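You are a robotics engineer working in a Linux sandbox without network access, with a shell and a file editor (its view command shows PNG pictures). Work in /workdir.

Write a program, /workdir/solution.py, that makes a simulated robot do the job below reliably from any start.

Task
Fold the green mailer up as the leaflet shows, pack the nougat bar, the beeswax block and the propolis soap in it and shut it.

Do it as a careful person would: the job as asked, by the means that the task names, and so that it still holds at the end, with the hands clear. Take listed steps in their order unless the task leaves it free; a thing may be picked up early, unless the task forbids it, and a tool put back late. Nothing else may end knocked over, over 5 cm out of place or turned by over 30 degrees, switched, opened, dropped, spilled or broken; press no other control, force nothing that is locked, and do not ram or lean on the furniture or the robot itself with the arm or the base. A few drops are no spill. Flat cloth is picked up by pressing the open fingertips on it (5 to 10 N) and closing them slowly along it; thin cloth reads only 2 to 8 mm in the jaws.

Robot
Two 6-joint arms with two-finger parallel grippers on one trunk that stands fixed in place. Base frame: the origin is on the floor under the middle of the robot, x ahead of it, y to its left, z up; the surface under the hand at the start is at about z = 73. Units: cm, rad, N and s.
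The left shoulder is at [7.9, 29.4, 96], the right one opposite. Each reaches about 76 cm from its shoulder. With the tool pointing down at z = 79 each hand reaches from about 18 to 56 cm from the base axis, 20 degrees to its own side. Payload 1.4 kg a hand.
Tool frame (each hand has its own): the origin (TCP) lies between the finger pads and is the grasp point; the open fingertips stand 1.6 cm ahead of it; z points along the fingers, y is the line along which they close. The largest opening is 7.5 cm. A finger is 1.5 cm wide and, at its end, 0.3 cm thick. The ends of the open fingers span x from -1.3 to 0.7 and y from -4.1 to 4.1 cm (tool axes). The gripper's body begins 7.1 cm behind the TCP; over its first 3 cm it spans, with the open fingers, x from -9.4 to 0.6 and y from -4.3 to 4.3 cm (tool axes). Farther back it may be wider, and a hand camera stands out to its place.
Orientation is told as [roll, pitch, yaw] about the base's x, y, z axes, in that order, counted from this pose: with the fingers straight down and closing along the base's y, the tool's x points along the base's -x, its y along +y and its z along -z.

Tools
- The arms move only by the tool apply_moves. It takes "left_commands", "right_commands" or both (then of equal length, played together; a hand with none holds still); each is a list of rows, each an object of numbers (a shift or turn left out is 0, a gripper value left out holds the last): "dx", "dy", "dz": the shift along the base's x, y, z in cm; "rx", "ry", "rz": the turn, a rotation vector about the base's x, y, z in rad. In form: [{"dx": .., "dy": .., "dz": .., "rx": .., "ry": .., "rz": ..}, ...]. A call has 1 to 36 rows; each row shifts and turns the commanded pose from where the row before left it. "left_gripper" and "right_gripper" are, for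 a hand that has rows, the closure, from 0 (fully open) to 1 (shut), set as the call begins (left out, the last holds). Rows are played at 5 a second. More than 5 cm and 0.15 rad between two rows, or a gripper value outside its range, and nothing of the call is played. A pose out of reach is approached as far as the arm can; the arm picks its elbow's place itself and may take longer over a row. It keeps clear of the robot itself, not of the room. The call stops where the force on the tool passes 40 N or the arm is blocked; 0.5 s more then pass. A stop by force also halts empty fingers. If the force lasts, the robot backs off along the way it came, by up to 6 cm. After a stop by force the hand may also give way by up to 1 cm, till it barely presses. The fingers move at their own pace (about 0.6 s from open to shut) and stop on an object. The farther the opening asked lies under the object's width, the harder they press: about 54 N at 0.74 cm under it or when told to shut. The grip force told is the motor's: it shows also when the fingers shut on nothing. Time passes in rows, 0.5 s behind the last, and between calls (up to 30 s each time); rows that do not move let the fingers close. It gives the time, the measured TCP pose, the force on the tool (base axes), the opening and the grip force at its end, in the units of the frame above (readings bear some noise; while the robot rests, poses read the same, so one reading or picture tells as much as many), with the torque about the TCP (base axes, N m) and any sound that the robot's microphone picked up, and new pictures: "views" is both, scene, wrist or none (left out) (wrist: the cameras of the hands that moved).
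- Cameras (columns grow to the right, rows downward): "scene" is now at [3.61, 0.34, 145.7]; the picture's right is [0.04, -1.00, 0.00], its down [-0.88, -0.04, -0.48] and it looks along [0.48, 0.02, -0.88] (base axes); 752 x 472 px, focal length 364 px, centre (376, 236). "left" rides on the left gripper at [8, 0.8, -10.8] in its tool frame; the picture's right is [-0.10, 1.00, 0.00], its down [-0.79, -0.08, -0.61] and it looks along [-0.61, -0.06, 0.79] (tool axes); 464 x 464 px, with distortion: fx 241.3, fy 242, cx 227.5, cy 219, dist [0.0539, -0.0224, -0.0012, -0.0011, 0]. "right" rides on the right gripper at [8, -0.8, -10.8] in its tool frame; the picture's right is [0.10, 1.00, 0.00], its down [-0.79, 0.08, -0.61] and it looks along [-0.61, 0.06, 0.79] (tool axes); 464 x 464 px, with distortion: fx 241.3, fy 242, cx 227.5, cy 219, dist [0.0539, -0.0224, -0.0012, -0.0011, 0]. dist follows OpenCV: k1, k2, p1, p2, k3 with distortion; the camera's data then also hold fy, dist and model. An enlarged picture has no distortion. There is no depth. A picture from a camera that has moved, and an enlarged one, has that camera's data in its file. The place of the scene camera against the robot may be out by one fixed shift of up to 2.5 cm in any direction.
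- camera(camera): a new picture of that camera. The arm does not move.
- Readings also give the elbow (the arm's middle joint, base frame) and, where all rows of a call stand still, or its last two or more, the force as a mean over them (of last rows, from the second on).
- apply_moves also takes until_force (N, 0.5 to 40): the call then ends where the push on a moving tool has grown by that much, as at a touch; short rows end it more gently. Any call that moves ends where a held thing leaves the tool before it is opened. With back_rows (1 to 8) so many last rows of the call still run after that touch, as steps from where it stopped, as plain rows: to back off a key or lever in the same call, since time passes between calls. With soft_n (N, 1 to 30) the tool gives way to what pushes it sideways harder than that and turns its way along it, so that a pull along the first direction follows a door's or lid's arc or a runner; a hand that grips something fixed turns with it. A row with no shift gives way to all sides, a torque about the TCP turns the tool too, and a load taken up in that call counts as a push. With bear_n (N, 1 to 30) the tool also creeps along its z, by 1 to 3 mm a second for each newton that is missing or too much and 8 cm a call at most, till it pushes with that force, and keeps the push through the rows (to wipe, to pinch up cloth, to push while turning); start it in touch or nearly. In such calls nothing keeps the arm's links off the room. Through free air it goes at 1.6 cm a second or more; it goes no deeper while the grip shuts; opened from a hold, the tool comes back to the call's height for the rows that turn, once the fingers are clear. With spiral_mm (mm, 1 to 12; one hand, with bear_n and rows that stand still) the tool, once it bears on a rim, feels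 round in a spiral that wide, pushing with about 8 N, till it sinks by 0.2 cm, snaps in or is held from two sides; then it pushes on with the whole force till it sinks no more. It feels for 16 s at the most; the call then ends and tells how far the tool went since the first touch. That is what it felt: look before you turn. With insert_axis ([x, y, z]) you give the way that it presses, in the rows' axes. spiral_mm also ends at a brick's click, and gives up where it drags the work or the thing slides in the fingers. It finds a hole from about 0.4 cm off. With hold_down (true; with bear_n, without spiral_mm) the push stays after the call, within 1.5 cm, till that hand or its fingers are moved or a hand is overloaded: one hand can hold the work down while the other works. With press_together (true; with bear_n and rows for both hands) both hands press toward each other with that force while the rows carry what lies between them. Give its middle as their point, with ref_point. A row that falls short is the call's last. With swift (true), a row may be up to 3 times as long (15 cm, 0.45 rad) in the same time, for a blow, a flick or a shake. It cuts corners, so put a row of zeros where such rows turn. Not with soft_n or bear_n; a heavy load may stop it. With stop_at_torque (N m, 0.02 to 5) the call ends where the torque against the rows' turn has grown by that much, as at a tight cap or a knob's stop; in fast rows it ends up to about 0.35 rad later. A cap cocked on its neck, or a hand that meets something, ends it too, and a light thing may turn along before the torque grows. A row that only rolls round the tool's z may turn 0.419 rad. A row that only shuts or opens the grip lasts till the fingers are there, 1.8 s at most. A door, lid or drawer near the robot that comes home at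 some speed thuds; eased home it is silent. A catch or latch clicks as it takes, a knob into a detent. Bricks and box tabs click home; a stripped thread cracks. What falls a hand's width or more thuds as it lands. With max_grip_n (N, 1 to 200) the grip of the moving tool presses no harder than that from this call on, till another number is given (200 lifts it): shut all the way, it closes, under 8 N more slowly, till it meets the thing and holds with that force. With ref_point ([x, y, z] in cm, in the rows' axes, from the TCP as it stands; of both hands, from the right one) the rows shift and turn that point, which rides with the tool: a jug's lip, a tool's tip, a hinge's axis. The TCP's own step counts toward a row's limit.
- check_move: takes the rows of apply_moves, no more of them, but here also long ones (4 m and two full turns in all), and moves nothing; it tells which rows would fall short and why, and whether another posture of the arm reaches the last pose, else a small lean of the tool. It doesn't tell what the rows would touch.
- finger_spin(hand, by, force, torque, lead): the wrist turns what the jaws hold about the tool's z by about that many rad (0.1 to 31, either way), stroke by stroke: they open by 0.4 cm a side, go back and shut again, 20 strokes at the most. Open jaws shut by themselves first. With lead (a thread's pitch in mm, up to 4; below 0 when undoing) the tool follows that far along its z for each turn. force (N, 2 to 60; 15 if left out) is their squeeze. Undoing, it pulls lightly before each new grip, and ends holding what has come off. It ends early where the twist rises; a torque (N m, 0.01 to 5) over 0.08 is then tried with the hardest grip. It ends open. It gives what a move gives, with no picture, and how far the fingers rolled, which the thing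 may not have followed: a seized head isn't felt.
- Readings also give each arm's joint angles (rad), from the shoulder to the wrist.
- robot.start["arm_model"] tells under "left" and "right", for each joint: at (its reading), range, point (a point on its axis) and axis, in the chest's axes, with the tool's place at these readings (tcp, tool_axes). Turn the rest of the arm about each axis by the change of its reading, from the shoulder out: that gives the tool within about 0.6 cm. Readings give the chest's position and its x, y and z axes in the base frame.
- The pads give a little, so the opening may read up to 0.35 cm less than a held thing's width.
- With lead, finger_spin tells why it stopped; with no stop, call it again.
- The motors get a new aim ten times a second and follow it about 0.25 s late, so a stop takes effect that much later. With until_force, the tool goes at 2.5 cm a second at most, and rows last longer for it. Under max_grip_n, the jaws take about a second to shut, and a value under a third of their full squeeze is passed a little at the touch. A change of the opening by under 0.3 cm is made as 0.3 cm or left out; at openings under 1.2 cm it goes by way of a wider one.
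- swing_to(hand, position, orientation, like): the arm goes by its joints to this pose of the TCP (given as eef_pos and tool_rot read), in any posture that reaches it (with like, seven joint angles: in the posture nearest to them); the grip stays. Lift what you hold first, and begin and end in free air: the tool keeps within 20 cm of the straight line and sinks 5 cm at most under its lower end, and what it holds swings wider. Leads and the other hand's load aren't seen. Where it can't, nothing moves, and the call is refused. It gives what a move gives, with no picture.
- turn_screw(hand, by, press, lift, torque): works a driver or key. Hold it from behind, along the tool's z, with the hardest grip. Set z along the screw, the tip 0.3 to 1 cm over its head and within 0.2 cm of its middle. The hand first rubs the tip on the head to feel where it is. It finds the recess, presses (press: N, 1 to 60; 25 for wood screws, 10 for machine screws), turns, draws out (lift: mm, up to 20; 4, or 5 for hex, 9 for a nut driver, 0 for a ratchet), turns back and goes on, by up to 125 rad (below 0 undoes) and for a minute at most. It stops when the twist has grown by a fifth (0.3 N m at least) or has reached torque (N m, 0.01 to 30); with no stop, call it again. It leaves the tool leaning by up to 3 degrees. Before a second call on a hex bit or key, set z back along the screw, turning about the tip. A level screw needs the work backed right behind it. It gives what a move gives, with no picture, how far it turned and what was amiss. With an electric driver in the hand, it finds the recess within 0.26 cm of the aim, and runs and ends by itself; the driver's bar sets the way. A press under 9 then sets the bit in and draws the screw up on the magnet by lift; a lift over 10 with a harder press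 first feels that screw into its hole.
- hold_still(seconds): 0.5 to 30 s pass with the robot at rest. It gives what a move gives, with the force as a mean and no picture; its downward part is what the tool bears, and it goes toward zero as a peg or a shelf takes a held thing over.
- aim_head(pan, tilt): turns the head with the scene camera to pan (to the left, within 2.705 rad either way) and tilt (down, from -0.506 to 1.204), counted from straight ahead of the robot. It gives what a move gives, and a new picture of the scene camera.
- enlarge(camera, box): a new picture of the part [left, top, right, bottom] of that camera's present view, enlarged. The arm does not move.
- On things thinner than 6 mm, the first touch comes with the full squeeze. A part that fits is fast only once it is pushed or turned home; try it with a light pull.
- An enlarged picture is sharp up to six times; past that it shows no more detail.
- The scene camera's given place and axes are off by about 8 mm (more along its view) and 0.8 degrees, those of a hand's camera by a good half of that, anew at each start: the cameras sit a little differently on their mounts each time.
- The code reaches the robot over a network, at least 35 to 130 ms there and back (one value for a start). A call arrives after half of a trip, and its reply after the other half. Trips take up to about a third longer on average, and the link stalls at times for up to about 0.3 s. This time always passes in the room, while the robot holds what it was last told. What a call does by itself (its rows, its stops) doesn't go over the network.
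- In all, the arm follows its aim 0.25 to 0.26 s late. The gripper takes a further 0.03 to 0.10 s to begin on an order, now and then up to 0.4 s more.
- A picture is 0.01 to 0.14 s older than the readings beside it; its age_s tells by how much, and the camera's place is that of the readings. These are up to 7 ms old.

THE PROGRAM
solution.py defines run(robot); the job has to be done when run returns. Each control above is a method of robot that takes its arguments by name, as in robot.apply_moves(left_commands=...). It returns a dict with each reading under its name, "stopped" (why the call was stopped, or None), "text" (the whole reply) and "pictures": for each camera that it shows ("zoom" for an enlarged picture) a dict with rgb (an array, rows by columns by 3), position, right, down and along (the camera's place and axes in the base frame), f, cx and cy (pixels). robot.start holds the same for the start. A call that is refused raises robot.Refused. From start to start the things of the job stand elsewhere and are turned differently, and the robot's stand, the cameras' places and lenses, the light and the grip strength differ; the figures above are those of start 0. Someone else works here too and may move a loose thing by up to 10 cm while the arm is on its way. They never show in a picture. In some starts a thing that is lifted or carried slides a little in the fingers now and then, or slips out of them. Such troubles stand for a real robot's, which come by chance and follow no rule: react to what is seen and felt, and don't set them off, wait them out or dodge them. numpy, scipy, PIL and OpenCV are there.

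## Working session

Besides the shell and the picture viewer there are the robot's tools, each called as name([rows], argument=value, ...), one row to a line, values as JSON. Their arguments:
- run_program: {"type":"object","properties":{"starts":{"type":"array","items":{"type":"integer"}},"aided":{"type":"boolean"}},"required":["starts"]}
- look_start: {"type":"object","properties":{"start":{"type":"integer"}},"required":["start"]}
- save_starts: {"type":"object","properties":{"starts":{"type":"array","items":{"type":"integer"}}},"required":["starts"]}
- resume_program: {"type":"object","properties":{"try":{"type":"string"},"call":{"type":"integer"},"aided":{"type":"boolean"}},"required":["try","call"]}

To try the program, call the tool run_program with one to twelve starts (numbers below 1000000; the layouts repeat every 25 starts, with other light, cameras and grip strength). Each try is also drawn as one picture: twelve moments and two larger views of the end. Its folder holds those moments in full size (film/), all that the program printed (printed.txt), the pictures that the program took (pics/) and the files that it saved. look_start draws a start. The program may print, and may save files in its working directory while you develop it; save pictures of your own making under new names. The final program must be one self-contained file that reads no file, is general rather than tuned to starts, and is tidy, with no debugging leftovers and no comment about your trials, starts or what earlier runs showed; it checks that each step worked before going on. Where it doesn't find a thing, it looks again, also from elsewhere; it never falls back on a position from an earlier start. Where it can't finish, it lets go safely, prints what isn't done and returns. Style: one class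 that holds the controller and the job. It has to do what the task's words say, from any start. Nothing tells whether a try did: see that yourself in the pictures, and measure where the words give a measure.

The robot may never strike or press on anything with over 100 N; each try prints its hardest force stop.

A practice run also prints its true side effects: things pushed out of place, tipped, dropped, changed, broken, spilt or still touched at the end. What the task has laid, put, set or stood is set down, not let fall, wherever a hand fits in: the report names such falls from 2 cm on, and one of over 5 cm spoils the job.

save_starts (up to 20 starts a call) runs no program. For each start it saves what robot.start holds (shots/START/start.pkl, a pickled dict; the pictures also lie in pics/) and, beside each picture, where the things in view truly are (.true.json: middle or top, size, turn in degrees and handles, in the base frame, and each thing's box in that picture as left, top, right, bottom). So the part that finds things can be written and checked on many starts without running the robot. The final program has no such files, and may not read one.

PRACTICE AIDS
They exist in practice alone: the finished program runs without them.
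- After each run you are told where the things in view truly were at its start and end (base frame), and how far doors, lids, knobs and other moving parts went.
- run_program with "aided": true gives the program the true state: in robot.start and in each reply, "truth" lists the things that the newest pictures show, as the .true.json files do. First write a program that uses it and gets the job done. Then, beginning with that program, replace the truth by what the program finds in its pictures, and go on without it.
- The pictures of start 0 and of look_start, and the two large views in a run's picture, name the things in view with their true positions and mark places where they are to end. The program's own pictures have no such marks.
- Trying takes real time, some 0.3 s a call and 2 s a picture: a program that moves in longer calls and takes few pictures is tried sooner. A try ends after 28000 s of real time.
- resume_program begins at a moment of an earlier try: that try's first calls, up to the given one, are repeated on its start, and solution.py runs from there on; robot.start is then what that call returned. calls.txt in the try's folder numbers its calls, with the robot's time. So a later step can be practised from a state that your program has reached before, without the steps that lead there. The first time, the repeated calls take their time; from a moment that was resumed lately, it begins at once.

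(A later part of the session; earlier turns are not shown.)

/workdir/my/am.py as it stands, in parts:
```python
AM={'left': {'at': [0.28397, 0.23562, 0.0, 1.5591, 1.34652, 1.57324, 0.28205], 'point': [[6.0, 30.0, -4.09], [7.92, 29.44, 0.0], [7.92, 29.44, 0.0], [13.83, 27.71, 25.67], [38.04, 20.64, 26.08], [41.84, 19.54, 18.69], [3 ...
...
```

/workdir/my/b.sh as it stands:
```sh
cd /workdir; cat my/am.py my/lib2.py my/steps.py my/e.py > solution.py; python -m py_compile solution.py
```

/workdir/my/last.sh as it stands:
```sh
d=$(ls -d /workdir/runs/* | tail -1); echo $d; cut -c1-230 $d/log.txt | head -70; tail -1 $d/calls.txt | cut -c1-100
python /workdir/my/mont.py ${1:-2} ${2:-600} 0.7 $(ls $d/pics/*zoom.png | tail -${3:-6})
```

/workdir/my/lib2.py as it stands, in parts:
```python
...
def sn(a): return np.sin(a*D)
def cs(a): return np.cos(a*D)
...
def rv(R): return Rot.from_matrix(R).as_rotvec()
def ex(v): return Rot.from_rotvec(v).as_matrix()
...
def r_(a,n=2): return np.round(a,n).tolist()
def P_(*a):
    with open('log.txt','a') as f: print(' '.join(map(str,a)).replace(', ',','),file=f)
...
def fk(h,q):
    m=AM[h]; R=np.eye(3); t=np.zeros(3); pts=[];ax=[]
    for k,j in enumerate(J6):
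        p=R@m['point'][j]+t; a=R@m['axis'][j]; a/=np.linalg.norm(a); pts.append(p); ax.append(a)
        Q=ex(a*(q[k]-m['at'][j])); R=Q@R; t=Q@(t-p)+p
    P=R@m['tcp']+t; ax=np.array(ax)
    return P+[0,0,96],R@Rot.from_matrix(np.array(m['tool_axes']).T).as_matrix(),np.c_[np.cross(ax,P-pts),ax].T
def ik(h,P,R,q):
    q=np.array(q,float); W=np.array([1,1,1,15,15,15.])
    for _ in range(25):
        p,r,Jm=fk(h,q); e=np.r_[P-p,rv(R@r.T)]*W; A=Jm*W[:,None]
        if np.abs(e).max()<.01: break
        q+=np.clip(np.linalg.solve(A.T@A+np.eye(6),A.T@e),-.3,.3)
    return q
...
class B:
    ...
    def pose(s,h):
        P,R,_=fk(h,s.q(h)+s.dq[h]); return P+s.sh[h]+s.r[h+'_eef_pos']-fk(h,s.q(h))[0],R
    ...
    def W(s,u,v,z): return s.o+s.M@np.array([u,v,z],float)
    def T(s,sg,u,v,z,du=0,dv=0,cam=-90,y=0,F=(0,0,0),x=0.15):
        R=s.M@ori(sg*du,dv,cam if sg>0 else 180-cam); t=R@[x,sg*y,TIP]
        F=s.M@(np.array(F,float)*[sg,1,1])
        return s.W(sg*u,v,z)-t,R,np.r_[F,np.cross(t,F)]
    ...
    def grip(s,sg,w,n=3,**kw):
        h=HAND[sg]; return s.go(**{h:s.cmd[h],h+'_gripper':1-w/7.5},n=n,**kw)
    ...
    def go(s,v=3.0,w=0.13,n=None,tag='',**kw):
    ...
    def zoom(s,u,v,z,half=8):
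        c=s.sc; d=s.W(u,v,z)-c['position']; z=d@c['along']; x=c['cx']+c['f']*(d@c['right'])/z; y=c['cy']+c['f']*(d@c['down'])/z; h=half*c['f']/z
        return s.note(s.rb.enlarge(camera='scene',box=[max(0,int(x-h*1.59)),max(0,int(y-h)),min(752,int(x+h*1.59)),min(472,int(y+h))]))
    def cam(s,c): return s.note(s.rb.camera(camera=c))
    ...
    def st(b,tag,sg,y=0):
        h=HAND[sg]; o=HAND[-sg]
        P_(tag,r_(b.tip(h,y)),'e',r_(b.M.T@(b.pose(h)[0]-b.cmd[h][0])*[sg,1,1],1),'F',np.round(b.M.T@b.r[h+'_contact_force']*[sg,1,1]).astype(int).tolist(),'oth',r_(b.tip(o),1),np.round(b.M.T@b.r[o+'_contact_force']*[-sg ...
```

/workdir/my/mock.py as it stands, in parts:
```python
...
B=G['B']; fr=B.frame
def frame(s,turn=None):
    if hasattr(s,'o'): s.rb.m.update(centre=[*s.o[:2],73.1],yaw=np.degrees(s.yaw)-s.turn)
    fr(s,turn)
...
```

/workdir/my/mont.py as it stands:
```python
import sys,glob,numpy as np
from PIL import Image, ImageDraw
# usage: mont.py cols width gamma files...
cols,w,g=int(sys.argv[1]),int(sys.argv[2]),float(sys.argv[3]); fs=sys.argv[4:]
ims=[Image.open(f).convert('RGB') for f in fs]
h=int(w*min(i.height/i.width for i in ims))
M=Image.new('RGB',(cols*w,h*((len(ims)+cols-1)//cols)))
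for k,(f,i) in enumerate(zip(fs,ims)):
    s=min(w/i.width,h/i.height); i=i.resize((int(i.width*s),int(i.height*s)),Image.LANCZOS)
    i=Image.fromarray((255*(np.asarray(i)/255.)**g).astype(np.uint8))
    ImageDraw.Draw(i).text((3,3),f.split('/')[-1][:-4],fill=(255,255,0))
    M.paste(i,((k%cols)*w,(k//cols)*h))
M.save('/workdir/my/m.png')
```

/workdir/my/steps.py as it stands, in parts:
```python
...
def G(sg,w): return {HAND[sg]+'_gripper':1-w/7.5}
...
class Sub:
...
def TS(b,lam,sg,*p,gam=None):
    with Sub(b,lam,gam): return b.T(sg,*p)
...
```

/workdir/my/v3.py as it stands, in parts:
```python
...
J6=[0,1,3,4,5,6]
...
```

View /workdir/my/leaf.png

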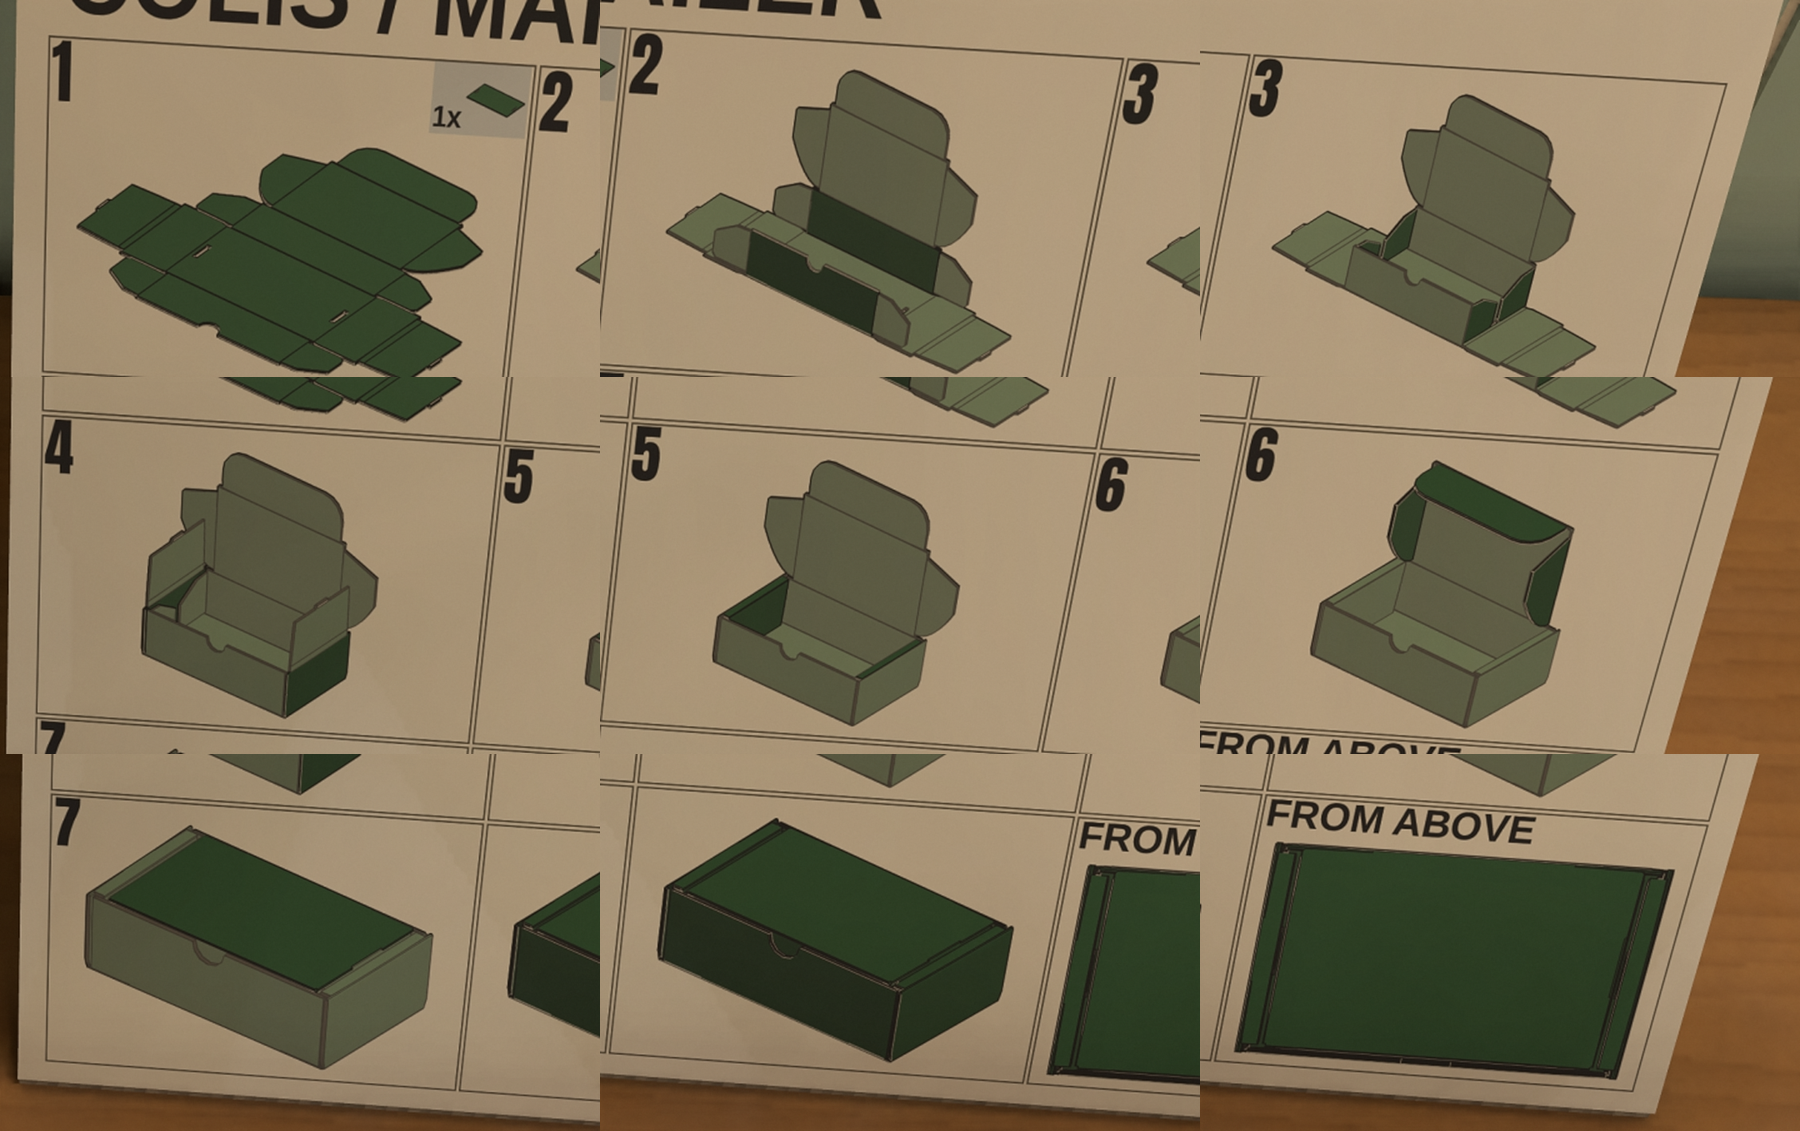

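```bash
cd /workdir; cat my/e.py; ls runs | tail -8; ls runs/064_start15 runs/064_start15/pics | tail -40; cat runs/064_start15/log.txt | cut -c1-220; sed -n '240,250p' runs/064_start15/calls.txt | cut -c1-200
```

```text
def run(robot):
    b=B(robot); b.frame(0)
    for x in (37,39,42):
      b.o[0]=x
      for th in (60,70,80,88):
        q=b.q('right'); out=[]
        for p in [b.T(1,16,0,14,40,0,0)]+[TS(b,-18,1,4.8,0,1.9,th,0,0,gam=g) for g in range(0,161,10)]:
            q=ik('right',p[0],p[1],q); rg=np.array(AM['right']['range'])[J6]; m=np.minimum(q-rg[:,0],rg[:,1]-q); out.append((int(np.degrees(m.min())),int(m.argmin()+1)))
        print(x,th,out[1::2])
    print(np.degrees(rg).round(),np.degrees(q).round())
057_start15
058_start15
059_start15
060_start15
061_start15
062_start15
063_start15
064_start15
runs/064_start15:
calls.txt
film
film.png
log.txt
pics
printed.txt
solution.py

runs/064_start15/pics:
261_zoom.json
261_zoom.png
262_scene.json
262_scene.png
277_scene.json
277_scene.png
287_scene.json
287_scene.png
297_scene.json
297_scene.png
298_zoom.json
298_zoom.png
309_zoom.json
309_zoom.png
320_scene.json
320_scene.png
321_zoom.json
321_zoom.png
nougat bar 2.64 7.1 [-0.02,-0.12,0.57]
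put [-0.23,0.68,1.12] e [-0.0,-0.3,0.3] F [5,-6,7] oth [14.0,-0.9,11.3] [0,-1,0] | M[0.0,0.0,0.1] 0 t0 B=89 F=89 Lbe=89 Lfe=89 Li=91 Lo=89 Lt=88 L=-20 Rbe=89 Ri=98 Ro=90 Rt=81
[0.66,3.07,1.1]
beeswax block 3.36 7.0 [-0.04,-0.1,0.59]
put [2.77,-1.31,1.0] e [-0.2,-0.3,0.2] F [0,0,2] oth [14.2,-1.1,11.3] [0,-1,0] | M[0.0,0.0,0.1] 0 t0 B=89 F=89 Lbe=89 Lfe=89 Li=92 Lo=89 Lt=88 L=-19 Ri=98 Rt=81
[-2.09,-1.16,1.1] 0 | M[0.0,0.0,0.1] 0 t0 B=89? F=89? Lfe=89 Li=92 Lo=89 Lt=88 L=-19? Rbe=89 Rfe=89 Ri=98 Ro=90 Rt=81
propolis soap 3.57 7.1 [-0.18,-0.06,0.54]
put [3.04,-1.11,1.06] e [0.0,-0.1,0.2] F [2,-1,6] oth [17.9,-2.7,12.0] [0,1,0] | M[0.0,0.0,0.1] 0 t0 B=89 F=89 Lfe=89 Li=92 L=-19 Rbe=89 Rfe=89 Ri=98 Ro=90 Rt=81
[3.24,-1.03,2.0] 19 | M[0.0,0.0,0.1] 0 t0 B=89? F=89? Lbe=89 Lfe=89 Li=92 Lo=89 Lt=88 L=-19? Rfe=89 Ri=98 Ro=90 Rt=81
lid [5.2,-0.37,4.08] e [-0.2,-0.4,0.1] F [1,0,2] oth [18.2,-8.8,5.7] [0,0,-2] | M[0.1,-4.2,-5.5] 1 t0 B=90 F=89? Lbe=89 Lfe=89 Li=92 Lo=89 Lt=88 L=-10 Rt=81
wing [7.34,-1.2,5.48] e [1.3,1.5,-0.0] F [12,5,4] oth [5.5,-1.0,4.0] [7,-2,4] | M[-0.4,-4.8,-5.7] 0 t0 B=90 F=89? Lbe=89 Li=92 Lo=89 Lt=88 L=-12 Rbe=89 Rw=43 Rt=81
rel [1.14,1.47,11.76] e [0.1,-0.2,0.2] F [0,-1,0] oth [5.2,-0.8,4.0] [0,-2,2] | M[0.1,-4.8,-5.7] 0 t0 B=90 F=89 Lbe=89 Lfe=89 Li=92 Lo=89 Lt=88 L=-12 Rw=18
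flap [0.99,-1.52,9.84] e [-0.0,1.5,0.5] F [1,5,6] oth [5.1,-0.9,4.0] [1,-3,2] | M[0.1,-4.8,-5.8] -1 t0 B=90 F=89 Lbe=89 Lfe=89 Li=92 Lo=89 Lt=88 L=-11 Rw=18 T=26
flap [1.4,-0.43,7.28] e [0.4,1.9,0.3] F [0,-1,5] oth [5.1,-0.9,4.0] [1,-2,1] | M[0.1,-4.8,-5.8] -1 t0 B=90 F=89? Lbe=89 Lfe=89 Li=92 Lo=89 Lt=88 L=-11 Rw=18 Rt=81 T=36
flap [1.57,0.18,6.54] e [0.5,1.9,0.1] F [1,-2,5] oth [5.1,-0.9,4.0] [1,-3,2] | M[0.1,-4.8,-5.8] -1 t0 B=90 F=89? Lbe=89 Lfe=89 Li=92 Lo=89 Lt=88 L=-11 Rw=18 Rt=81 T=34
rel [5.02,-7.08,15.03] e [0.0,-0.1,0.0] F [-1,5,2] oth [5.1,-0.8,4.0] [0,-2,1] | M[0.1,-4.8,-5.7] -1 t0 B=90 F=89 Lbe=89 Lfe=89 Li=92 Lo=89 Lt=88 L=-12 Rw=18 T=14
flappinch [2.08,-0.3,1.63] e [0.1,-0.3,0.0] F [0,0,2] oth [5.1,-4.8,-1.3] [1,1,2] | M[0.1,-15.1,-1.5] 0 t0 B=90 F=89? Lbe=89 Lfe=89 Li=92 Lo=89 Lt=88 L=-11 Rw=18 Rt=81 T=11
wing [5.34,-2.57,6.83] e [-0.7,0.2,0.5] F [0,4,0] oth [2.1,-1.6,9.3] [0,0,1] | M[3.0,-5.8,-5.9] 13 t0 B=91 F=89? Lbe=89 Li=92 Lo=89 Lt=88 L=-15 Rbe=89 Rw=18 Rt=81 T=11
rel [12.91,-2.25,7.86] e [-0.1,-0.2,-0.1] F [0,0,-2] oth [2.1,-1.6,9.3] [0,-1,0] | M[3.0,-5.8,-5.9] 13 t0 B=91 F=89? Lbe=89 Lt=88 L=-15 Rbe=89 Ri=98 Rw=18 Ro=90 Rt=81 T=11
creased [13.23,4.05,13.31] e [0.2,-0.0,0.2] F [0,0,2] oth [12.9,3.8,13.1] [0,0,0] | M[3.0,-2.1,0.1] 13 t0 B=91? F=89? Lbe=89 Lt=88 L=-19 Rbe=89 Rfe=89 Ri=98 Rw=18 Ro=90 Rt=81 T=11
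240 329.8 s apply_moves
241 331.0 s apply_moves
242 335.5 s apply_moves
243 336.5 s apply_moves
244 337.8 s apply_moves
245 340.0 s apply_moves
246 340.1 s camera
247 340.1 s enlarge
248 342.9 s apply_moves
249 344.5 s apply_moves
250 346.8 s apply_moves
```

```bash
cd /workdir; cat >> my/steps.py <<'EOF'
def about(pose,c,axis,a):
    Q=ex(np.asarray(axis)*a*D); return (c+Q@(pose[0]-c),Q@pose[1],*pose[2:])
def WP(b,sg,lam,phi,back=0,th=45,w=1.7,a=4.6):
    with Sub(b,lam): return about(b.T(sg,7.21+w+back*sn(th),0,a+back*cs(th),th,0,0),b.W(sg*7.21,0,0),b.M[:,2],-sg*phi)
def FP(b,sg,lam,gam,back=0,th=45,u=3.5,r=1.8):
    return TS(b,lam,sg,u+back*sn(th),0,r+back*cs(th),th,0,0,gam=gam)
EOF
cat > my/e.py <<'EOF'
def run(robot):
    b=B(robot); b.frame(0); rg=np.array(AM['right']['range'])[J6]
    def chk(ps):
        q=b.q('right'); out=[]
        for p in ps:
            q=ik('right',p[0],p[1],q); m=np.minimum(q-rg[:,0],rg[:,1]-q); out.append(f'{int(np.degrees(m.min()))}j{int(m.argmin()+1)}')
        return ' '.join(out[1::2])
    for x in (37,42):
      b.o[0]=x
      for lam in (-15,0):
        print(x,'wing',lam,chk([b.T(1,16,0,14,40,0,0)]+[WP(b,1,lam,f) for f in range(0,161,10)]))
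      for th in (0,20,35,45,55):
        print(x,'flap',th,chk([b.T(1,16,0,14,40,0,0)]+[FP(b,1,-15,g,th=th) for g in range(0,161,10)]))
EOF
bash my/b.sh; python my/mock.py 39 0 -90
```

```text
37 wing -15 36j4 49j5 60j3 57j3 60j3 57j4 36j4 9j4 -22j4
37 wing 0 45j5 50j3 41j3 38j3 43j3 52j5 44j5 16j6 -7j6
37 flap 0 -33j4 -27j3 -60j3 -82j3 -98j3 -104j3 -88j3 -63j3 -34j2
37 flap 20 -5j4 35j4 63j6 47j3 33j3 -6j4 -41j4 -55j4 -58j4
37 flap 35 16j4 49j4 58j3 38j3 25j3 -15j4 -43j4 -56j4 -58j4
37 flap 45 28j4 49j5 52j3 34j3 20j4 -18j4 -44j4 -55j4 -58j4
37 flap 55 32j5 39j5 47j5 32j3 15j4 -19j4 -42j4 -53j4 -56j4
42 wing -15 25j4 49j5 62j5 69j3 68j4 55j4 33j4 0j4 -25j4
42 wing 0 45j5 54j5 53j3 49j3 52j3 55j5 45j5 23j6 -13j4
42 flap 0 -45j4 -45j4 -47j3 -74j3 -91j3 -97j3 -83j3 -56j3 -22j2
42 flap 20 -38j4 -33j3 -68j3 -92j3 -108j3 -110j3 -98j3 -75j3 -42j2
42 flap 35 -3j4 41j4 56j6 48j3 32j4 -7j4 -34j4 -47j4 -49j4
42 flap 45 12j4 48j5 54j6 45j3 26j4 -9j4 -34j4 -46j4 -49j4
42 flap 55 27j4 38j5 45j5 43j3 22j4 -9j4 -31j4 -43j4 -47j4
t 0
```

```bash
cd /workdir; cat >> my/steps.py <<'EOF'
def crease2(b,lam=-17,l2=-8,l3=-35):
    b.go(left=[WP(b,-1,lam,0,8),WP(b,-1,lam,0,4),WP(b,-1,lam,0)],right=[WP(b,1,lam,0,8),WP(b,1,lam,0,4),WP(b,1,lam,0)],**G(1,4),**G(-1,4))
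    b.go(left=WP(b,-1,lam,0),right=WP(b,1,lam,0),n=4,max_grip_n=200,**G(1,0),**G(-1,0)); b.st('pinch',1)
    b.go(left=WP(b,-1,l2,0),right=[WP(b,1,l2,f) for f in (0,30,60,90,120,143)]); b.st('wing',1)
    b.go(right=[WP(b,1,l2,f) for f in (120,95,70)]); b.grip(1,2.5); b.go(right=WP(b,1,l2,68,6)); b.st('rel',1)
    b.go(right=[WP(b,1,l2,30,11),FP(b,1,l2,0,7,55),FP(b,1,l2,0,0,55)],**G(1,4)); b.grip(1,0,4); b.st('flap',1)
    b.go(left=[WP(b,-1,l2,f) for f in (30,60,90,120,143)]); b.st('wing',-1)
    b.go(left=[WP(b,-1,l2,f) for f in (120,95,65)]); b.st('back',-1)
    K=[(-15,20),(-25,50),(-32,80),(l3,105)]
    b.go(left=[WP(b,-1,l,65) for l,g in K],right=[FP(b,1,l,g,0,55) for l,g in K]); b.st('flap',1); b.zoom(0,3,7,14)
    K=[(-25,80),(-10,55),(0,52)]
    b.go(left=[WP(b,-1,l,65) for l,g in K],right=[FP(b,1,l,g,0,55) for l,g in K]); b.st('back',1)
    b.go(left=WP(b,-1,0,65),right=FP(b,1,0,52,0,55),n=3,**G(1,2.5),**G(-1,2.5))
    b.go(left=WP(b,-1,0,65,7),right=FP(b,1,0,52,7,55)); b.go(left=b.T(-1,16,-2,12,25,-10,-90),right=b.T(1,16,-2,12,25,-10,-90),**G(1,0),**G(-1,0))
    b.cam('scene'); b.st('creased',1); b.zoom(0,3,7,14)
EOF
cat > my/e.py <<'EOF'
def run(robot):
    b=B(robot); b.frame(0); crease2(b)
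EOF
bash my/b.sh; python my/mock.py 39 0 -90
```

```text
left margin -0 deg joint 4 [47.0, 15.0, 89.0] ['run:269', 'crease2:254']
left margin 1 deg joint 4 [44.0, 6.0, 85.0] ['run:269', 'crease2:259']
t 38.900000000000006
```

resume_program(try="064_start15", call=247, aided=true)

```text
start 15: the program crashed; ended at 365 s after 11 calls; force stops 0; side effects: parcel flap is still touched; parcel left dust is still touched; picture: runs/065_start15/film.png
truly, at the start (base frame, cm): green mailer middle [45.6, -4.2, 73.1], turned -12.0 degrees; nougat bar middle [41.9, 25.3, 73.8], turned 0.0 degrees; green mailer inside top [45.6, -3.8, 73.3], turned -12.0 degrees; beeswax block middle [56.5, 21.8, 73.8], turned 171.0 degrees; propolis soap middle [33.4, -20.3, 73.9], turned -162.0 degrees; green mailer left front ear middle [34.4, -8.9, 73.1], turned to -0.0 degrees (shut 90.0, open 0.0); green mailer front wall middle [44.1, -11.0, 73.1], turned to 0.0 degrees (shut 90.0, open 0.0); green mailer left outer wall middle [35.0, -2.0, 73.1], turned to -0.0 degrees (shut 90.0, open 0.0); green mailer left wall top middle [32.3, -1.5, 73.1], turned to -0.0 degrees (shut 90.0, open 0.0); green mailer left inner wall middle [29.7, -0.9, 73.1], turned to 0.0 degrees (shut 90.0, open 0.0); green mailer right front ear middle [53.9, -12.9, 73.1], turned to -0.0 degrees (shut 90.0, open 0.0); green mailer left lid wing middle [39.7, 11.4, 73.1], turned to 0.0 degrees (shut 90.0, open 0.0); green mailer left back ear middle [37.2, 4.6, 73.1], turned to 0.0 degrees (shut 90.0, open 0.0); green mailer back wall middle [47.0, 2.8, 73.1], turned to -0.0 degrees (shut 90.0, open 0.0); green mailer right outer wall middle [56.1, -6.3, 73.1], turned to -0.0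 degrees (shut 90.0, open 0.0); green mailer right wall top middle [58.8, -6.9, 73.1], turned to -0.0 degrees (shut 90.0, open 0.0)
truly, at the end (base frame, cm): green mailer middle [38.6, -0.3, 73.2], turned -85.0 degrees; nougat bar middle [41.8, -0.7, 74.2], turned -85.0 degrees; green mailer inside top [39.0, -0.3, 73.4], turned -85.0 degrees; beeswax block middle [37.2, 1.9, 74.2], turned 96.0 degrees; propolis soap middle [37.8, -3.7, 75.0], turned -84.0 degrees; green mailer left lid wing middle [41.6, 6.6, 82.8], turned to 107.4 degrees (shut 90.0, open 0.0); green mailer tuck flap middle [44.7, 0.1, 88.9], turned to -2.2 degrees (shut 90.0, open 0.0); green mailer left wall top middle [37.9, 7.7, 78.1], turned to 87.7 degrees (shut 90.0, open 0.0); green mailer lid middle [43.8, 0.1, 82.5], turned to -7.8 degrees (shut 90.0, open 0.0); green mailer right lid wing middle [42.9, -7.8, 82.7], turned to 68.9 degrees (shut 90.0, open 0.0); green mailer left inner wall middle [38.0, 7.3, 75.8], turned to 91.5 degrees (shut 90.0, open 0.0); green mailer left outer wall middle [37.9, 8.0, 75.7], turned to 89.4 degrees (shut 90.0, open 0.0); green mailer left front ear middle [35.2, 7.5, 75.5], turned to 89.3 degrees (shut 90.0, open 0.0); green mailer back wall middle [43.2, 0.1, 75.6], turned to 90.4 degrees (shut 90.0, open 0.0); green mailer front wall middle [33.9, -0.7, 75.6], turned to 89.4 degrees (shut 90.0, open 0.0); green mailer right wall top middle [39.3, -8.3, 78.0], turned to 80.7 degrees (shut 90.0, open 0.0)
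truly, parts that move: green mailer left front ear turns from 90 (shut) to 0 (open) degrees: -0 at the start, -0 to 89.3 on the way, 89.3 at the end; green mailer front wall turns from 90 (shut) to 0 (open) degrees: 0 at the start, 0 to 89.4 on the way, 89.4 at the end; green mailer left outer wall turns from 90 (shut) to 0 (open) degrees: -0 at the start, -0 to 89.4 on the way, 89.4 at the end; green mailer left wall top turns from 90 (shut) to 0 (open) degrees: -0 at the start, -0 to 87.7 on the way, 87.7 at the end; green mailer left inner wall turns from 90 (shut) to 0 (open) degrees: 0 at the start, 0 to 91.5 on the way, 91.5 at the end; green mailer right front ear turns from 90 (shut) to 0 (open) degrees: -0 at the start, -0 to 89.4 on the way, 89.4 at the end; green mailer left lid wing turns from 90 (shut) to 0 (open) degrees: 0 at the start, -1.5 to 107.4 on the way, 107.4 at the end; green mailer left back ear turns from 90 (shut) to 0 (open) degrees: 0 at the start, 0 to 89.4 on the way, 89.4 at the end
Traceback (most recent call last):
  File "solution.py", line 269, in run
    b=B(robot); b.frame(0); crease2(b)
                            ~~~~~~~^^^
  File "solution.py", line 260, in crease2
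    b.go(left=[WP(b,-1,l2,f) for f in (120,95,65)]); b.st('back',-1)
    ~~~~^^^^^^^^^^^^^^^^^^^^^^^^^^^^^^^^^^^^^^^^^^^
  File "solution.py", line 94, in go
    if s.nshort>2: raise RuntimeError('reach')
                   ^^^^^^^^^^^^^^^^^^^^^^^^^^^
RuntimeError: reach
```

```bash
cd /workdir; bash my/last.sh 2 700 2
```

```text
/workdir/runs/065_start15
pinch [8.73,5.83,9.26] e [-0.2,-0.2,-0.1] F [1,0,0] oth [8.9,5.8,9.3] [-1,2,0] | M[0.1,-0.1,0.1] 2 t0 Lbe=89 Li=92 Lo=89 Lt=88 L=-16 Rbe=89 Ri=98 Ro=90 Rt=81
[349.9]  l:[9.11,5.24,9.45] e[0.0,0.0,0.0] F[-1,3,-2] w0.2 r:[5.95,4.04,9.74] e[0.0,0.0,0.0] F[6,-6,0] w0.2  <right hand o=row 26 (row 26: the arm would meet the other arm; short by 0.2 cm and 0.052 rad)> | M[-0.4,-0.2,0.3] -1 t1 
wing [5.95,4.04,9.74] e [0.0,0.0,0.0] F [6,-6,0] oth [9.1,5.2,9.4] [1,3,-2] | M[-0.4,-0.2,0.3] -1 t1 B=90 Lbe=89 Lt=88 L=-10 Rbe=89 Ri=98 Rw=138 Ro=90 Rt=81 T=-13
rel [9.38,0.56,14.39] e [-0.0,0.1,-0.1] F [-1,3,0] oth [9.0,5.1,9.4] [1,2,2] | M[-0.2,-0.1,0.2] 0 t0 B=90 Lbe=89 Lfe=89 Li=92 Lo=89 Lt=88 L=-9 Rw=69 Rt=81
flap [3.4,6.07,15.46] e [-0.1,-0.1,-0.2] F [0,-4,0] oth [9.0,5.1,9.4] [0,0,-1] | M[-0.2,-0.1,0.2] 1 t0 B=90 Lbe=89 Lfe=89 Li=92 Lo=89 Lt=88 L=-9 Rw=69 Rt=81
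[364.1]  l:[6.81,3.84,9.78] e[0.0,0.0,0.0] F[-6,0,0] w0.2  <left hand ou=row 17 (row 17: the arm would meet the other arm; short by 0.3 cm and 0.087 rad)> | M[0.0,0.1,0.2] 1 t0 B=90 F=89 Lbe=89 Lfe=89 Li=92 Lw=107 Lo=89 Lt=88 L=-8
wing [6.81,3.84,9.78] e [-0.0,0.0,0.0] F [6,0,0] oth [3.5,5.9,15.5] [4,-4,1] | M[0.0,0.1,0.2] 1 t0 B=90 F=89 Lbe=89 Lfe=89 Li=92 Lw=107 Lo=89 Lt=88 L=-8 Rw=69
[364.9]  l:[6.81,3.84,9.78] e[0.0,0.0,0.0] F[-7,0,0] w0.2  <left hand ou=row 1 (row 1: the arm would meet the other arm; short by 0.4 cm and 0.105 rad)> | M[0.0,0.1,0.2] 1 t0 B=90 F=89 Lbe=89 Lfe=89 Li=92 Lw=107 Lo=89 Lt=88 L=-8 R
258 364.9 s apply_moves
```

```bash
cd /workdir
cat >> my/steps.py <<'EOF'
def chk(b,**paths):
    K=max(map(len,paths.values())); rows={}
    for h,p in paths.items():
        cur=b.raw[h]; q=b.q(h); rows[h+'_commands']=[]
        for k in range(K):
            P,R=p[min(k,len(p)-1)][:2]; q=ik(h,P-b.sh[h],R,q); P,R,_=fk(h,q-b.dq[h])
            rows[h+'_commands'].append(dict(zip(('dx','dy','dz','rx','ry','rz'),map(float,np.r_[P-cur[0],rv(R@cur[1].T)])))); cur=P,R
    return b.rb.check_move(**rows)
EOF
cat > my/e.py <<'EOF'
import re
def run(robot):
    b=B(robot); b.frame(0); first=True
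    for sg in (1,-1):
      for name,hold in (('flap70',lambda k:FP(b,-sg,-8,0,k,70,4.5)),('flap82',lambda k:FP(b,-sg,-8,0,k,82,4.5)),('wing0_70',lambda k:WP(b,-sg,-8,0,k,70)),('wing40_70',lambda k:WP(b,-sg,-8,40,k,70))):
        out=[]
        for th in (45,30):
          for k in (0,-4):
            r=chk(b,**{HAND[-sg]:[hold(6),hold(k)],HAND[sg]:[WP(b,sg,-8,0,6,th)]+[WP(b,sg,-8,f,0,th) for f in (0,45,90,100,110,120,130,140,150)]})
            if first: P_(r['text'][:600],list(r)); first=False
            m=re.search(r'row (\d+): (.{22})',r['text']); out.append(m.groups() if m else 'ok')
        P_(sg,name,out)
EOF
bash my/b.sh
```

```text
(no output)
```

resume_program(try="064_start15", call=247, aided=true)

```text
start 15: the program ran to its end; ended at 343 s after 33 calls; force stops 0; side effects: none; picture: runs/066_start15/film.png
truly, at the start (base frame, cm): green mailer middle [45.6, -4.2, 73.1], turned -12.0 degrees; nougat bar middle [41.9, 25.3, 73.8], turned 0.0 degrees; green mailer inside top [45.6, -3.8, 73.3], turned -12.0 degrees; beeswax block middle [56.5, 21.8, 73.8], turned 171.0 degrees; propolis soap middle [33.4, -20.3, 73.9], turned -162.0 degrees; green mailer left front ear middle [34.4, -8.9, 73.1], turned to -0.0 degrees (shut 90.0, open 0.0); green mailer front wall middle [44.1, -11.0, 73.1], turned to 0.0 degrees (shut 90.0, open 0.0); green mailer left outer wall middle [35.0, -2.0, 73.1], turned to -0.0 degrees (shut 90.0, open 0.0); green mailer left wall top middle [32.3, -1.5, 73.1], turned to -0.0 degrees (shut 90.0, open 0.0); green mailer left inner wall middle [29.7, -0.9, 73.1], turned to 0.0 degrees (shut 90.0, open 0.0); green mailer right front ear middle [53.9, -12.9, 73.1], turned to -0.0 degrees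 (shut 90.0, open 0.0); green mailer left lid wing middle [39.7, 11.4, 73.1], turned to 0.0 degrees (shut 90.0, open 0.0); green mailer left back ear middle [37.2, 4.6, 73.1], turned to 0.0 degrees (shut 90.0, open 0.0); green mailer back wall middle [47.0, 2.8, 73.1], turned to -0.0 degrees (shut 90.0, open 0.0); green mailer right outer wall middle [56.1, -6.3, 73.1], turned to -0.0 degrees (shut 90.0, open 0.0); green mailer right wall top middle [58.8, -6.9, 73.1], turned to -0.0 degrees (shut 90.0, open 0.0)
truly, at the end (base frame, cm): green mailer middle [38.5, -0.3, 73.1], turned -86.0 degrees; nougat bar middle [41.7, -0.7, 74.1], turned -86.0 degrees; green mailer inside top [38.9, -0.3, 73.3], turned -86.0 degrees; beeswax block middle [37.2, 1.9, 74.1], turned 94.0 degrees; propolis soap middle [37.7, -3.6, 75.0], turned -85.0 degrees; green mailer left wall top middle [37.9, 7.7, 78.0], turned to 87.7 degrees (shut 90.0, open 0.0); green mailer left lid wing middle [44.2, 9.0, 82.2], turned to -1.5 degrees (shut 90.0, open 0.0); green mailer right wall top middle [39.0, -8.3, 78.0], turned to 80.7 degrees (shut 90.0, open 0.0); green mailer right lid wing middle [45.4, -8.7, 82.2], turned to -1.5 degrees (shut 90.0, open 0.0); green mailer left outer wall middle [37.9, 8.1, 75.6], turned to 89.4 degrees (shut 90.0, open 0.0); green mailer left front ear middle [35.2, 7.5, 75.4], turned to 89.3 degrees (shut 90.0, open 0.0); green mailer right outer wall middle [39.0, -8.6, 75.6], turned to 89.5 degrees (shut 90.0, open 0.0); green mailer right front ear middle [36.3, -8.5, 75.4], turned to 89.4 degrees (shut 90.0, open 0.0); green mailer left inner wall middle [38.0, 7.3, 75.7], turned to 91.5 degrees (shut 90.0, open 0.0); green mailer right inner wall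 middle [39.0, -7.9, 75.7], turned to 98.4 degrees (shut 90.0, open 0.0); green mailer lid middle [44.7, 0.1, 82.2], turned to -19.2 degrees (shut 90.0, open 0.0)
truly, parts that move: green mailer left front ear turns from 90 (shut) to 0 (open) degrees: -0 at the start, -0 to 89.3 on the way, 89.3 at the end; green mailer front wall turns from 90 (shut) to 0 (open) degrees: 0 at the start, 0 to 0 on the way, 0 at the end; green mailer left outer wall turns from 90 (shut) to 0 (open) degrees: -0 at the start, -0 to 89.4 on the way, 89.4 at the end; green mailer left wall top turns from 90 (shut) to 0 (open) degrees: -0 at the start, -0 to 87.7 on the way, 87.7 at the end; green mailer left inner wall turns from 90 (shut) to 0 (open) degrees: 0 at the start, 0 to 91.5 on the way, 91.5 at the end; green mailer right front ear turns from 90 (shut) to 0 (open) degrees: -0 at the start, -0 to 89.4 on the way, 89.4 at the end; green mailer left lid wing turns from 90 (shut) to 0 (open) degrees: 0 at the start, -1.5 to 0 on the way, -1.5 at the end; green mailer left back ear turns from 90 (shut) to 0 (open) degrees: 0 at the start, 0 to 0 on the way, 0 at the end
```

```bash
cd /workdir; cat $(ls -d runs/* | tail -1)/log.txt
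```

```text
right hand would fall short: row 8,9,10 (row 8: the arm would meet the other arm; short by 0.4 cm and 0.122 rad; another posture of the arm reaches the last pose) ['stopped','text','right hand would fall short','truth','pictures']
1 flap70 [('8','the arm would meet the'),('8','the arm would meet the'),'ok',('10','the arm would meet the')]
1 flap82 [('9','the arm would meet the'),('8','the arm would meet the'),'ok','ok']
1 wing0_70 ['ok','ok','ok','ok']
1 wing40_70 ['ok','ok','ok','ok']
-1 flap70 [('7','the arm would meet the'),('6','the arm would meet the'),('10','the arm would meet the'),('8','the arm would meet the')]
-1 flap82 [('9','the arm would meet the'),('7','the arm would meet the'),'ok',('9','the arm would meet the')]
-1 wing0_70 [('10','joint 4 at its end (1 '),('10','joint 4 at its end (1 '),'ok','ok']
-1 wing40_70 [('10','joint 4 at its end (1 '),('10','joint 4 at its end (1 '),'ok','ok']
```

```bash
cd /workdir; python - <<'EOF'
s=open('my/steps.py').read()
i=s.index('def crease2'); j=s.index('def chk')
s=s[:i]+'''def crease2(b,lam=-17,l2=-8,l3=-35):
    Hd=lambda sg,l,f,k=0:WP(b,sg,l,f,k,70,1.5,5.2); Wg=lambda sg,l,f,k=0:WP(b,sg,l,f,k,35,2.1,5.0)
    b.go(left=[Hd(-1,lam,0,k) for k in (8,4,0)],right=[Wg(1,lam,0,k) for k in (8,4,0)],**G(1,4),**G(-1,4))
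    b.go(left=Hd(-1,lam,0),right=Wg(1,lam,0),n=4,max_grip_n=200,**G(1,0),**G(-1,0))
    b.go(left=Hd(-1,l2,0),right=[Wg(1,l2,f) for f in (0,30,60,90,120,143)]); b.st('wing',1)
    b.go(right=[Wg(1,l2,f) for f in (120,95,68)]); b.grip(1,2); b.go(right=Hd(1,l2,68)); b.grip(1,0); b.go(right=Hd(1,l2,55)); b.st('held',1)
    b.grip(-1,2); b.go(left=Wg(-1,l2,0)); b.grip(-1,0)
    b.go(left=[Wg(-1,l2,f) for f in (30,60,90,120,143)]); b.st('wing',-1)
    b.go(left=[Wg(-1,l2,f) for f in (120,95,68)]); b.grip(-1,2.5)
    b.go(left=[Wg(-1,l2,68,5),Wg(-1,l2,30,11),FP(b,-1,l2,0,7,50)]); b.go(left=FP(b,-1,l2,0,0,50),**G(-1,4)); b.grip(-1,0,4); b.st('flap',-1)
    K=[(-15,20),(-25,50),(-32,80),(l3,103)]
    b.go(right=[Hd(1,l,55) for l,g in K],left=[FP(b,-1,l,g,0,50) for l,g in K]); b.st('flap',-1); b.zoom(0,3,7,14)
    K=[(-25,80),(-10,55),(0,52)]
    b.go(right=[Hd(1,l,f) for (l,g),f in zip(K,(55,60,68))],left=[FP(b,-1,l,g,0,50) for l,g in K]); b.st('back',-1)
    b.go(right=Hd(1,0,68),left=FP(b,-1,0,52,0,50),n=3,**G(1,2.5),**G(-1,2.5))
    b.go(right=Hd(1,0,68,6),left=FP(b,-1,0,52,7,50)); b.go(left=b.T(-1,16,-2,12,25,-10,-90),right=b.T(1,16,-2,12,25,-10,-90),**G(1,0),**G(-1,0))
    b.cam('scene'); b.st('creased',1); b.zoom(0,3,7,14)
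'''+s[j:]
open('my/steps.py','w').write(s)
EOF
cat > my/e.py <<'EOF'
def run(robot):
    b=B(robot); b.frame(0); crease2(b)
EOF
bash my/b.sh; python my/mock.py 39 0 -90
```

```text
right margin 0 deg joint 4 [48.0, -15.0, 90.0] ['run:279', 'crease2:255']
left margin 3 deg joint 4 [43.0, 6.0, 85.0] ['run:279', 'crease2:260']
t 47.2
```

resume_program(try="064_start15", call=247, aided=true)

```text
start 15: the program ran to its end; ended at 389 s after 26 calls; force stops 0; side effects: none; picture: runs/067_start15/film.png
truly, at the start (base frame, cm): green mailer middle [45.6, -4.2, 73.1], turned -12.0 degrees; nougat bar middle [41.9, 25.3, 73.8], turned 0.0 degrees; green mailer inside top [45.6, -3.8, 73.3], turned -12.0 degrees; beeswax block middle [56.5, 21.8, 73.8], turned 171.0 degrees; propolis soap middle [33.4, -20.3, 73.9], turned -162.0 degrees; green mailer left front ear middle [34.4, -8.9, 73.1], turned to -0.0 degrees (shut 90.0, open 0.0); green mailer front wall middle [44.1, -11.0, 73.1], turned to 0.0 degrees (shut 90.0, open 0.0); green mailer left outer wall middle [35.0, -2.0, 73.1], turned to -0.0 degrees (shut 90.0, open 0.0); green mailer left wall top middle [32.3, -1.5, 73.1], turned to -0.0 degrees (shut 90.0, open 0.0); green mailer left inner wall middle [29.7, -0.9, 73.1], turned to 0.0 degrees (shut 90.0, open 0.0); green mailer right front ear middle [53.9, -12.9, 73.1], turned to -0.0 degrees (shut 90.0, open 0.0); green mailer left lid wing middle [39.7, 11.4, 73.1], turned to 0.0 degrees (shut 90.0, open 0.0); green mailer left back ear middle [37.2, 4.6, 73.1], turned to 0.0 degrees (shut 90.0, open 0.0); green mailer back wall middle [47.0, 2.8, 73.1], turned to -0.0 degrees (shut 90.0, open 0.0); green mailer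 right outer wall middle [56.1, -6.3, 73.1], turned to -0.0 degrees (shut 90.0, open 0.0); green mailer right wall top middle [58.8, -6.9, 73.1], turned to -0.0 degrees (shut 90.0, open 0.0)
truly, at the end (base frame, cm): green mailer middle [38.7, 2.3, 73.1], turned -87.0 degrees; nougat bar middle [41.8, 1.7, 74.1], turned -88.0 degrees; green mailer inside top [39.1, 2.4, 73.3], turned -87.0 degrees; beeswax block middle [37.4, 4.4, 74.1], turned 94.0 degrees; propolis soap middle [37.8, -1.1, 74.2], turned -87.0 degrees; green mailer left wall top middle [38.4, 10.4, 78.0], turned to 87.7 degrees (shut 90.0, open 0.0); green mailer left lid wing middle [44.6, 11.5, 82.2], turned to -1.3 degrees (shut 90.0, open 0.0); green mailer left outer wall middle [38.3, 10.7, 75.6], turned to 89.4 degrees (shut 90.0, open 0.0); green mailer left inner wall middle [38.4, 10.0, 75.7], turned to 91.5 degrees (shut 90.0, open 0.0); green mailer left back ear middle [41.0, 10.5, 75.4], turned to 89.3 degrees (shut 90.0, open 0.0); green mailer right lid wing middle [45.4, -6.3, 82.2], turned to -1.5 degrees (shut 90.0, open 0.0); green mailer right wall top middle [39.1, -5.7, 78.0], turned to 80.7 degrees (shut 90.0, open 0.0); green mailer right outer wall middle [39.1, -6.0, 75.6], turned to 89.5 degrees (shut 90.0, open 0.0); green mailer right front ear middle [36.4, -5.8, 75.4], turned to 89.4 degrees (shut 90.0, open 0.0); green mailer right inner wall middle [39.0, -5.3, 75.7], turned to 98.4 degrees (shut 90.0, open 0.0); green mailer lid middle [45.0, 2.6, 82.2], turned to -19.9 degrees (shut 90.0, open 0.0)
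truly, parts that move: green mailer left front ear turns from 90 (shut) to 0 (open) degrees: -0 at the start, -0 to 89.3 on the way, 89.3 at the end; green mailer front wall turns from 90 (shut) to 0 (open) degrees: 0 at the start, 0 to 89.4 on the way, 89.4 at the end; green mailer left outer wall turns from 90 (shut) to 0 (open) degrees: -0 at the start, -0 to 89.4 on the way, 89.4 at the end; green mailer left wall top turns from 90 (shut) to 0 (open) degrees: -0 at the start, -0 to 87.7 on the way, 87.7 at the end; green mailer left inner wall turns from 90 (shut) to 0 (open) degrees: 0 at the start, 0 to 91.5 on the way, 91.5 at the end; green mailer right front ear turns from 90 (shut) to 0 (open) degrees: -0 at the start, -0 to 89.4 on the way, 89.4 at the end; green mailer left lid wing turns from 90 (shut) to 0 (open) degrees: 0 at the start, -2.5 to 0 on the way, -1.3 at the end; green mailer left back ear turns from 90 (shut) to 0 (open) degrees: 0 at the start, 0 to 89.3 on the way, 89.3 at the end
```

```bash
cd /workdir; bash my/last.sh 2 700 2
```

```text
/workdir/runs/067_start15
[342.2]  l:[16.29,6.91,12.56] e[0.0,0.0,0.0] F[2,-5,1] w3.9 r:[13.94,7.32,15.57] e[0.0,0.0,0.0] F[1,-6,-1] w4.1  <right hand o=row 7 (row 7: joint 4 at its end (1 is at the shoulder); short by 0.9 cm and 0.017 rad)> | M[0.0,0.0,0.
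wing [5.75,3.9,10.1] e [0.2,-0.2,0.0] F [5,-5,-1] oth [8.8,5.4,10.0] [0,1,-2] | M[-2.9,-1.5,0.2] -6 t0 B=90 Li=92 Lo=89 Lt=88 L=-23 Ri=98 Ro=90 Rt=81
held [8.23,4.06,10.28] e [0.2,-0.1,0.0] F [0,1,-4] oth [8.8,5.4,10.0] [0,1,0] | M[-3.0,-1.4,0.1] -6 t0 B=90 Li=92 Lo=89 Lt=88 L=-22 Ri=98 Ro=90 Rt=81
wing [5.58,4.09,10.24] e [0.0,-0.0,0.2] F [4,-4,0] oth [8.2,4.1,10.3] [0,0,-1] | M[-3.3,-0.8,0.1] -10 t0 B=90 Li=92 Lo=89 Lt=88 L=-20 Ri=98 Ro=90 Rt=81
flap [3.45,6.0,15.67] e [-0.0,-0.1,0.1] F [-1,-3,0] oth [8.3,4.1,10.3] [0,-1,0] | M[-3.3,-0.7,0.1] -10 t0 B=90 F=89? Li=92 Lt=88 L=-20 Rfe=89 Ri=98 Ro=90 Rt=81
flap [3.46,8.08,12.92] e [-0.0,-0.0,-0.0] F [0,1,3] oth [8.2,6.6,9.9] [0,-4,1] | M[-2.6,0.4,0.3] -2 t2 B=90 F=89? Li=92 Lt=88 L=-21 Rfe=89 Ri=98 Ro=90 Rt=81
back [3.54,3.27,14.97] e [0.0,0.1,-0.1] F [-1,2,-1] oth [7.9,3.3,10.2] [-1,1,3] | M[-2.6,0.4,0.1] -1 t0 B=90 F=89? Li=92 Lt=88 L=-20 Rfe=89 Ri=98 Ro=90 Rt=81
creased [16.17,-1.89,11.94] e [0.2,0.1,-0.1] F [0,-4,0] oth [16.1,-1.9,12.0] [0,-1,0] | M[-2.6,0.4,0.1] -1 t0 B=90? F=89? Lfe=89 Li=92 Lo=89 Lt=88 L=-20 Rfe=89 Ri=98 Ro=90 Rt=81
273 388.6 s enlarge
```

View /workdir/my/m.png

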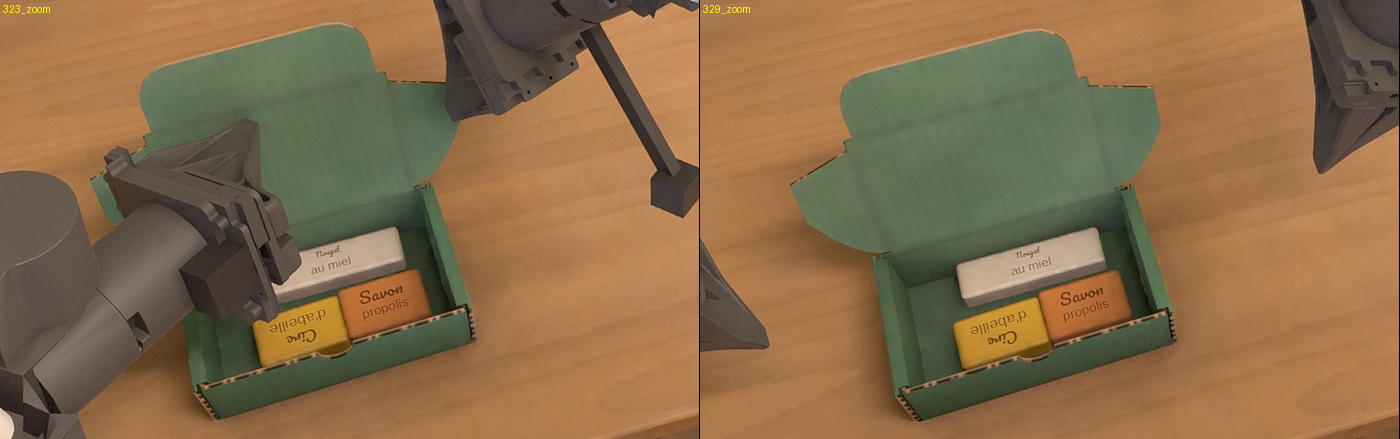

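```bash
cd /workdir; python - <<'EOF'
s=open('my/steps.py').read()
s=s.replace("Wg=lambda sg,l,f,k=0:WP(b,sg,l,f,k,35,2.1,5.0)","Wg=lambda sg,l,f,k=0:WP(b,sg,l,f,0,38,2.0+k,5.0)")
s=s.replace("Wg(-1,l2,30,11),FP(b,-1,l2,0,7,50)]","Wg(-1,l2,30,7),FP(b,-1,l2,0,0,50,14),FP(b,-1,l2,0,0,50,9)]")
open('my/steps.py','w').write(s)
EOF
bash my/b.sh; python my/mock.py 39 0 -90
```

```text
left margin 2 deg joint 4 [43.0, 6.0, 85.0] ['run:279', 'crease2:260']
t 47.4
```

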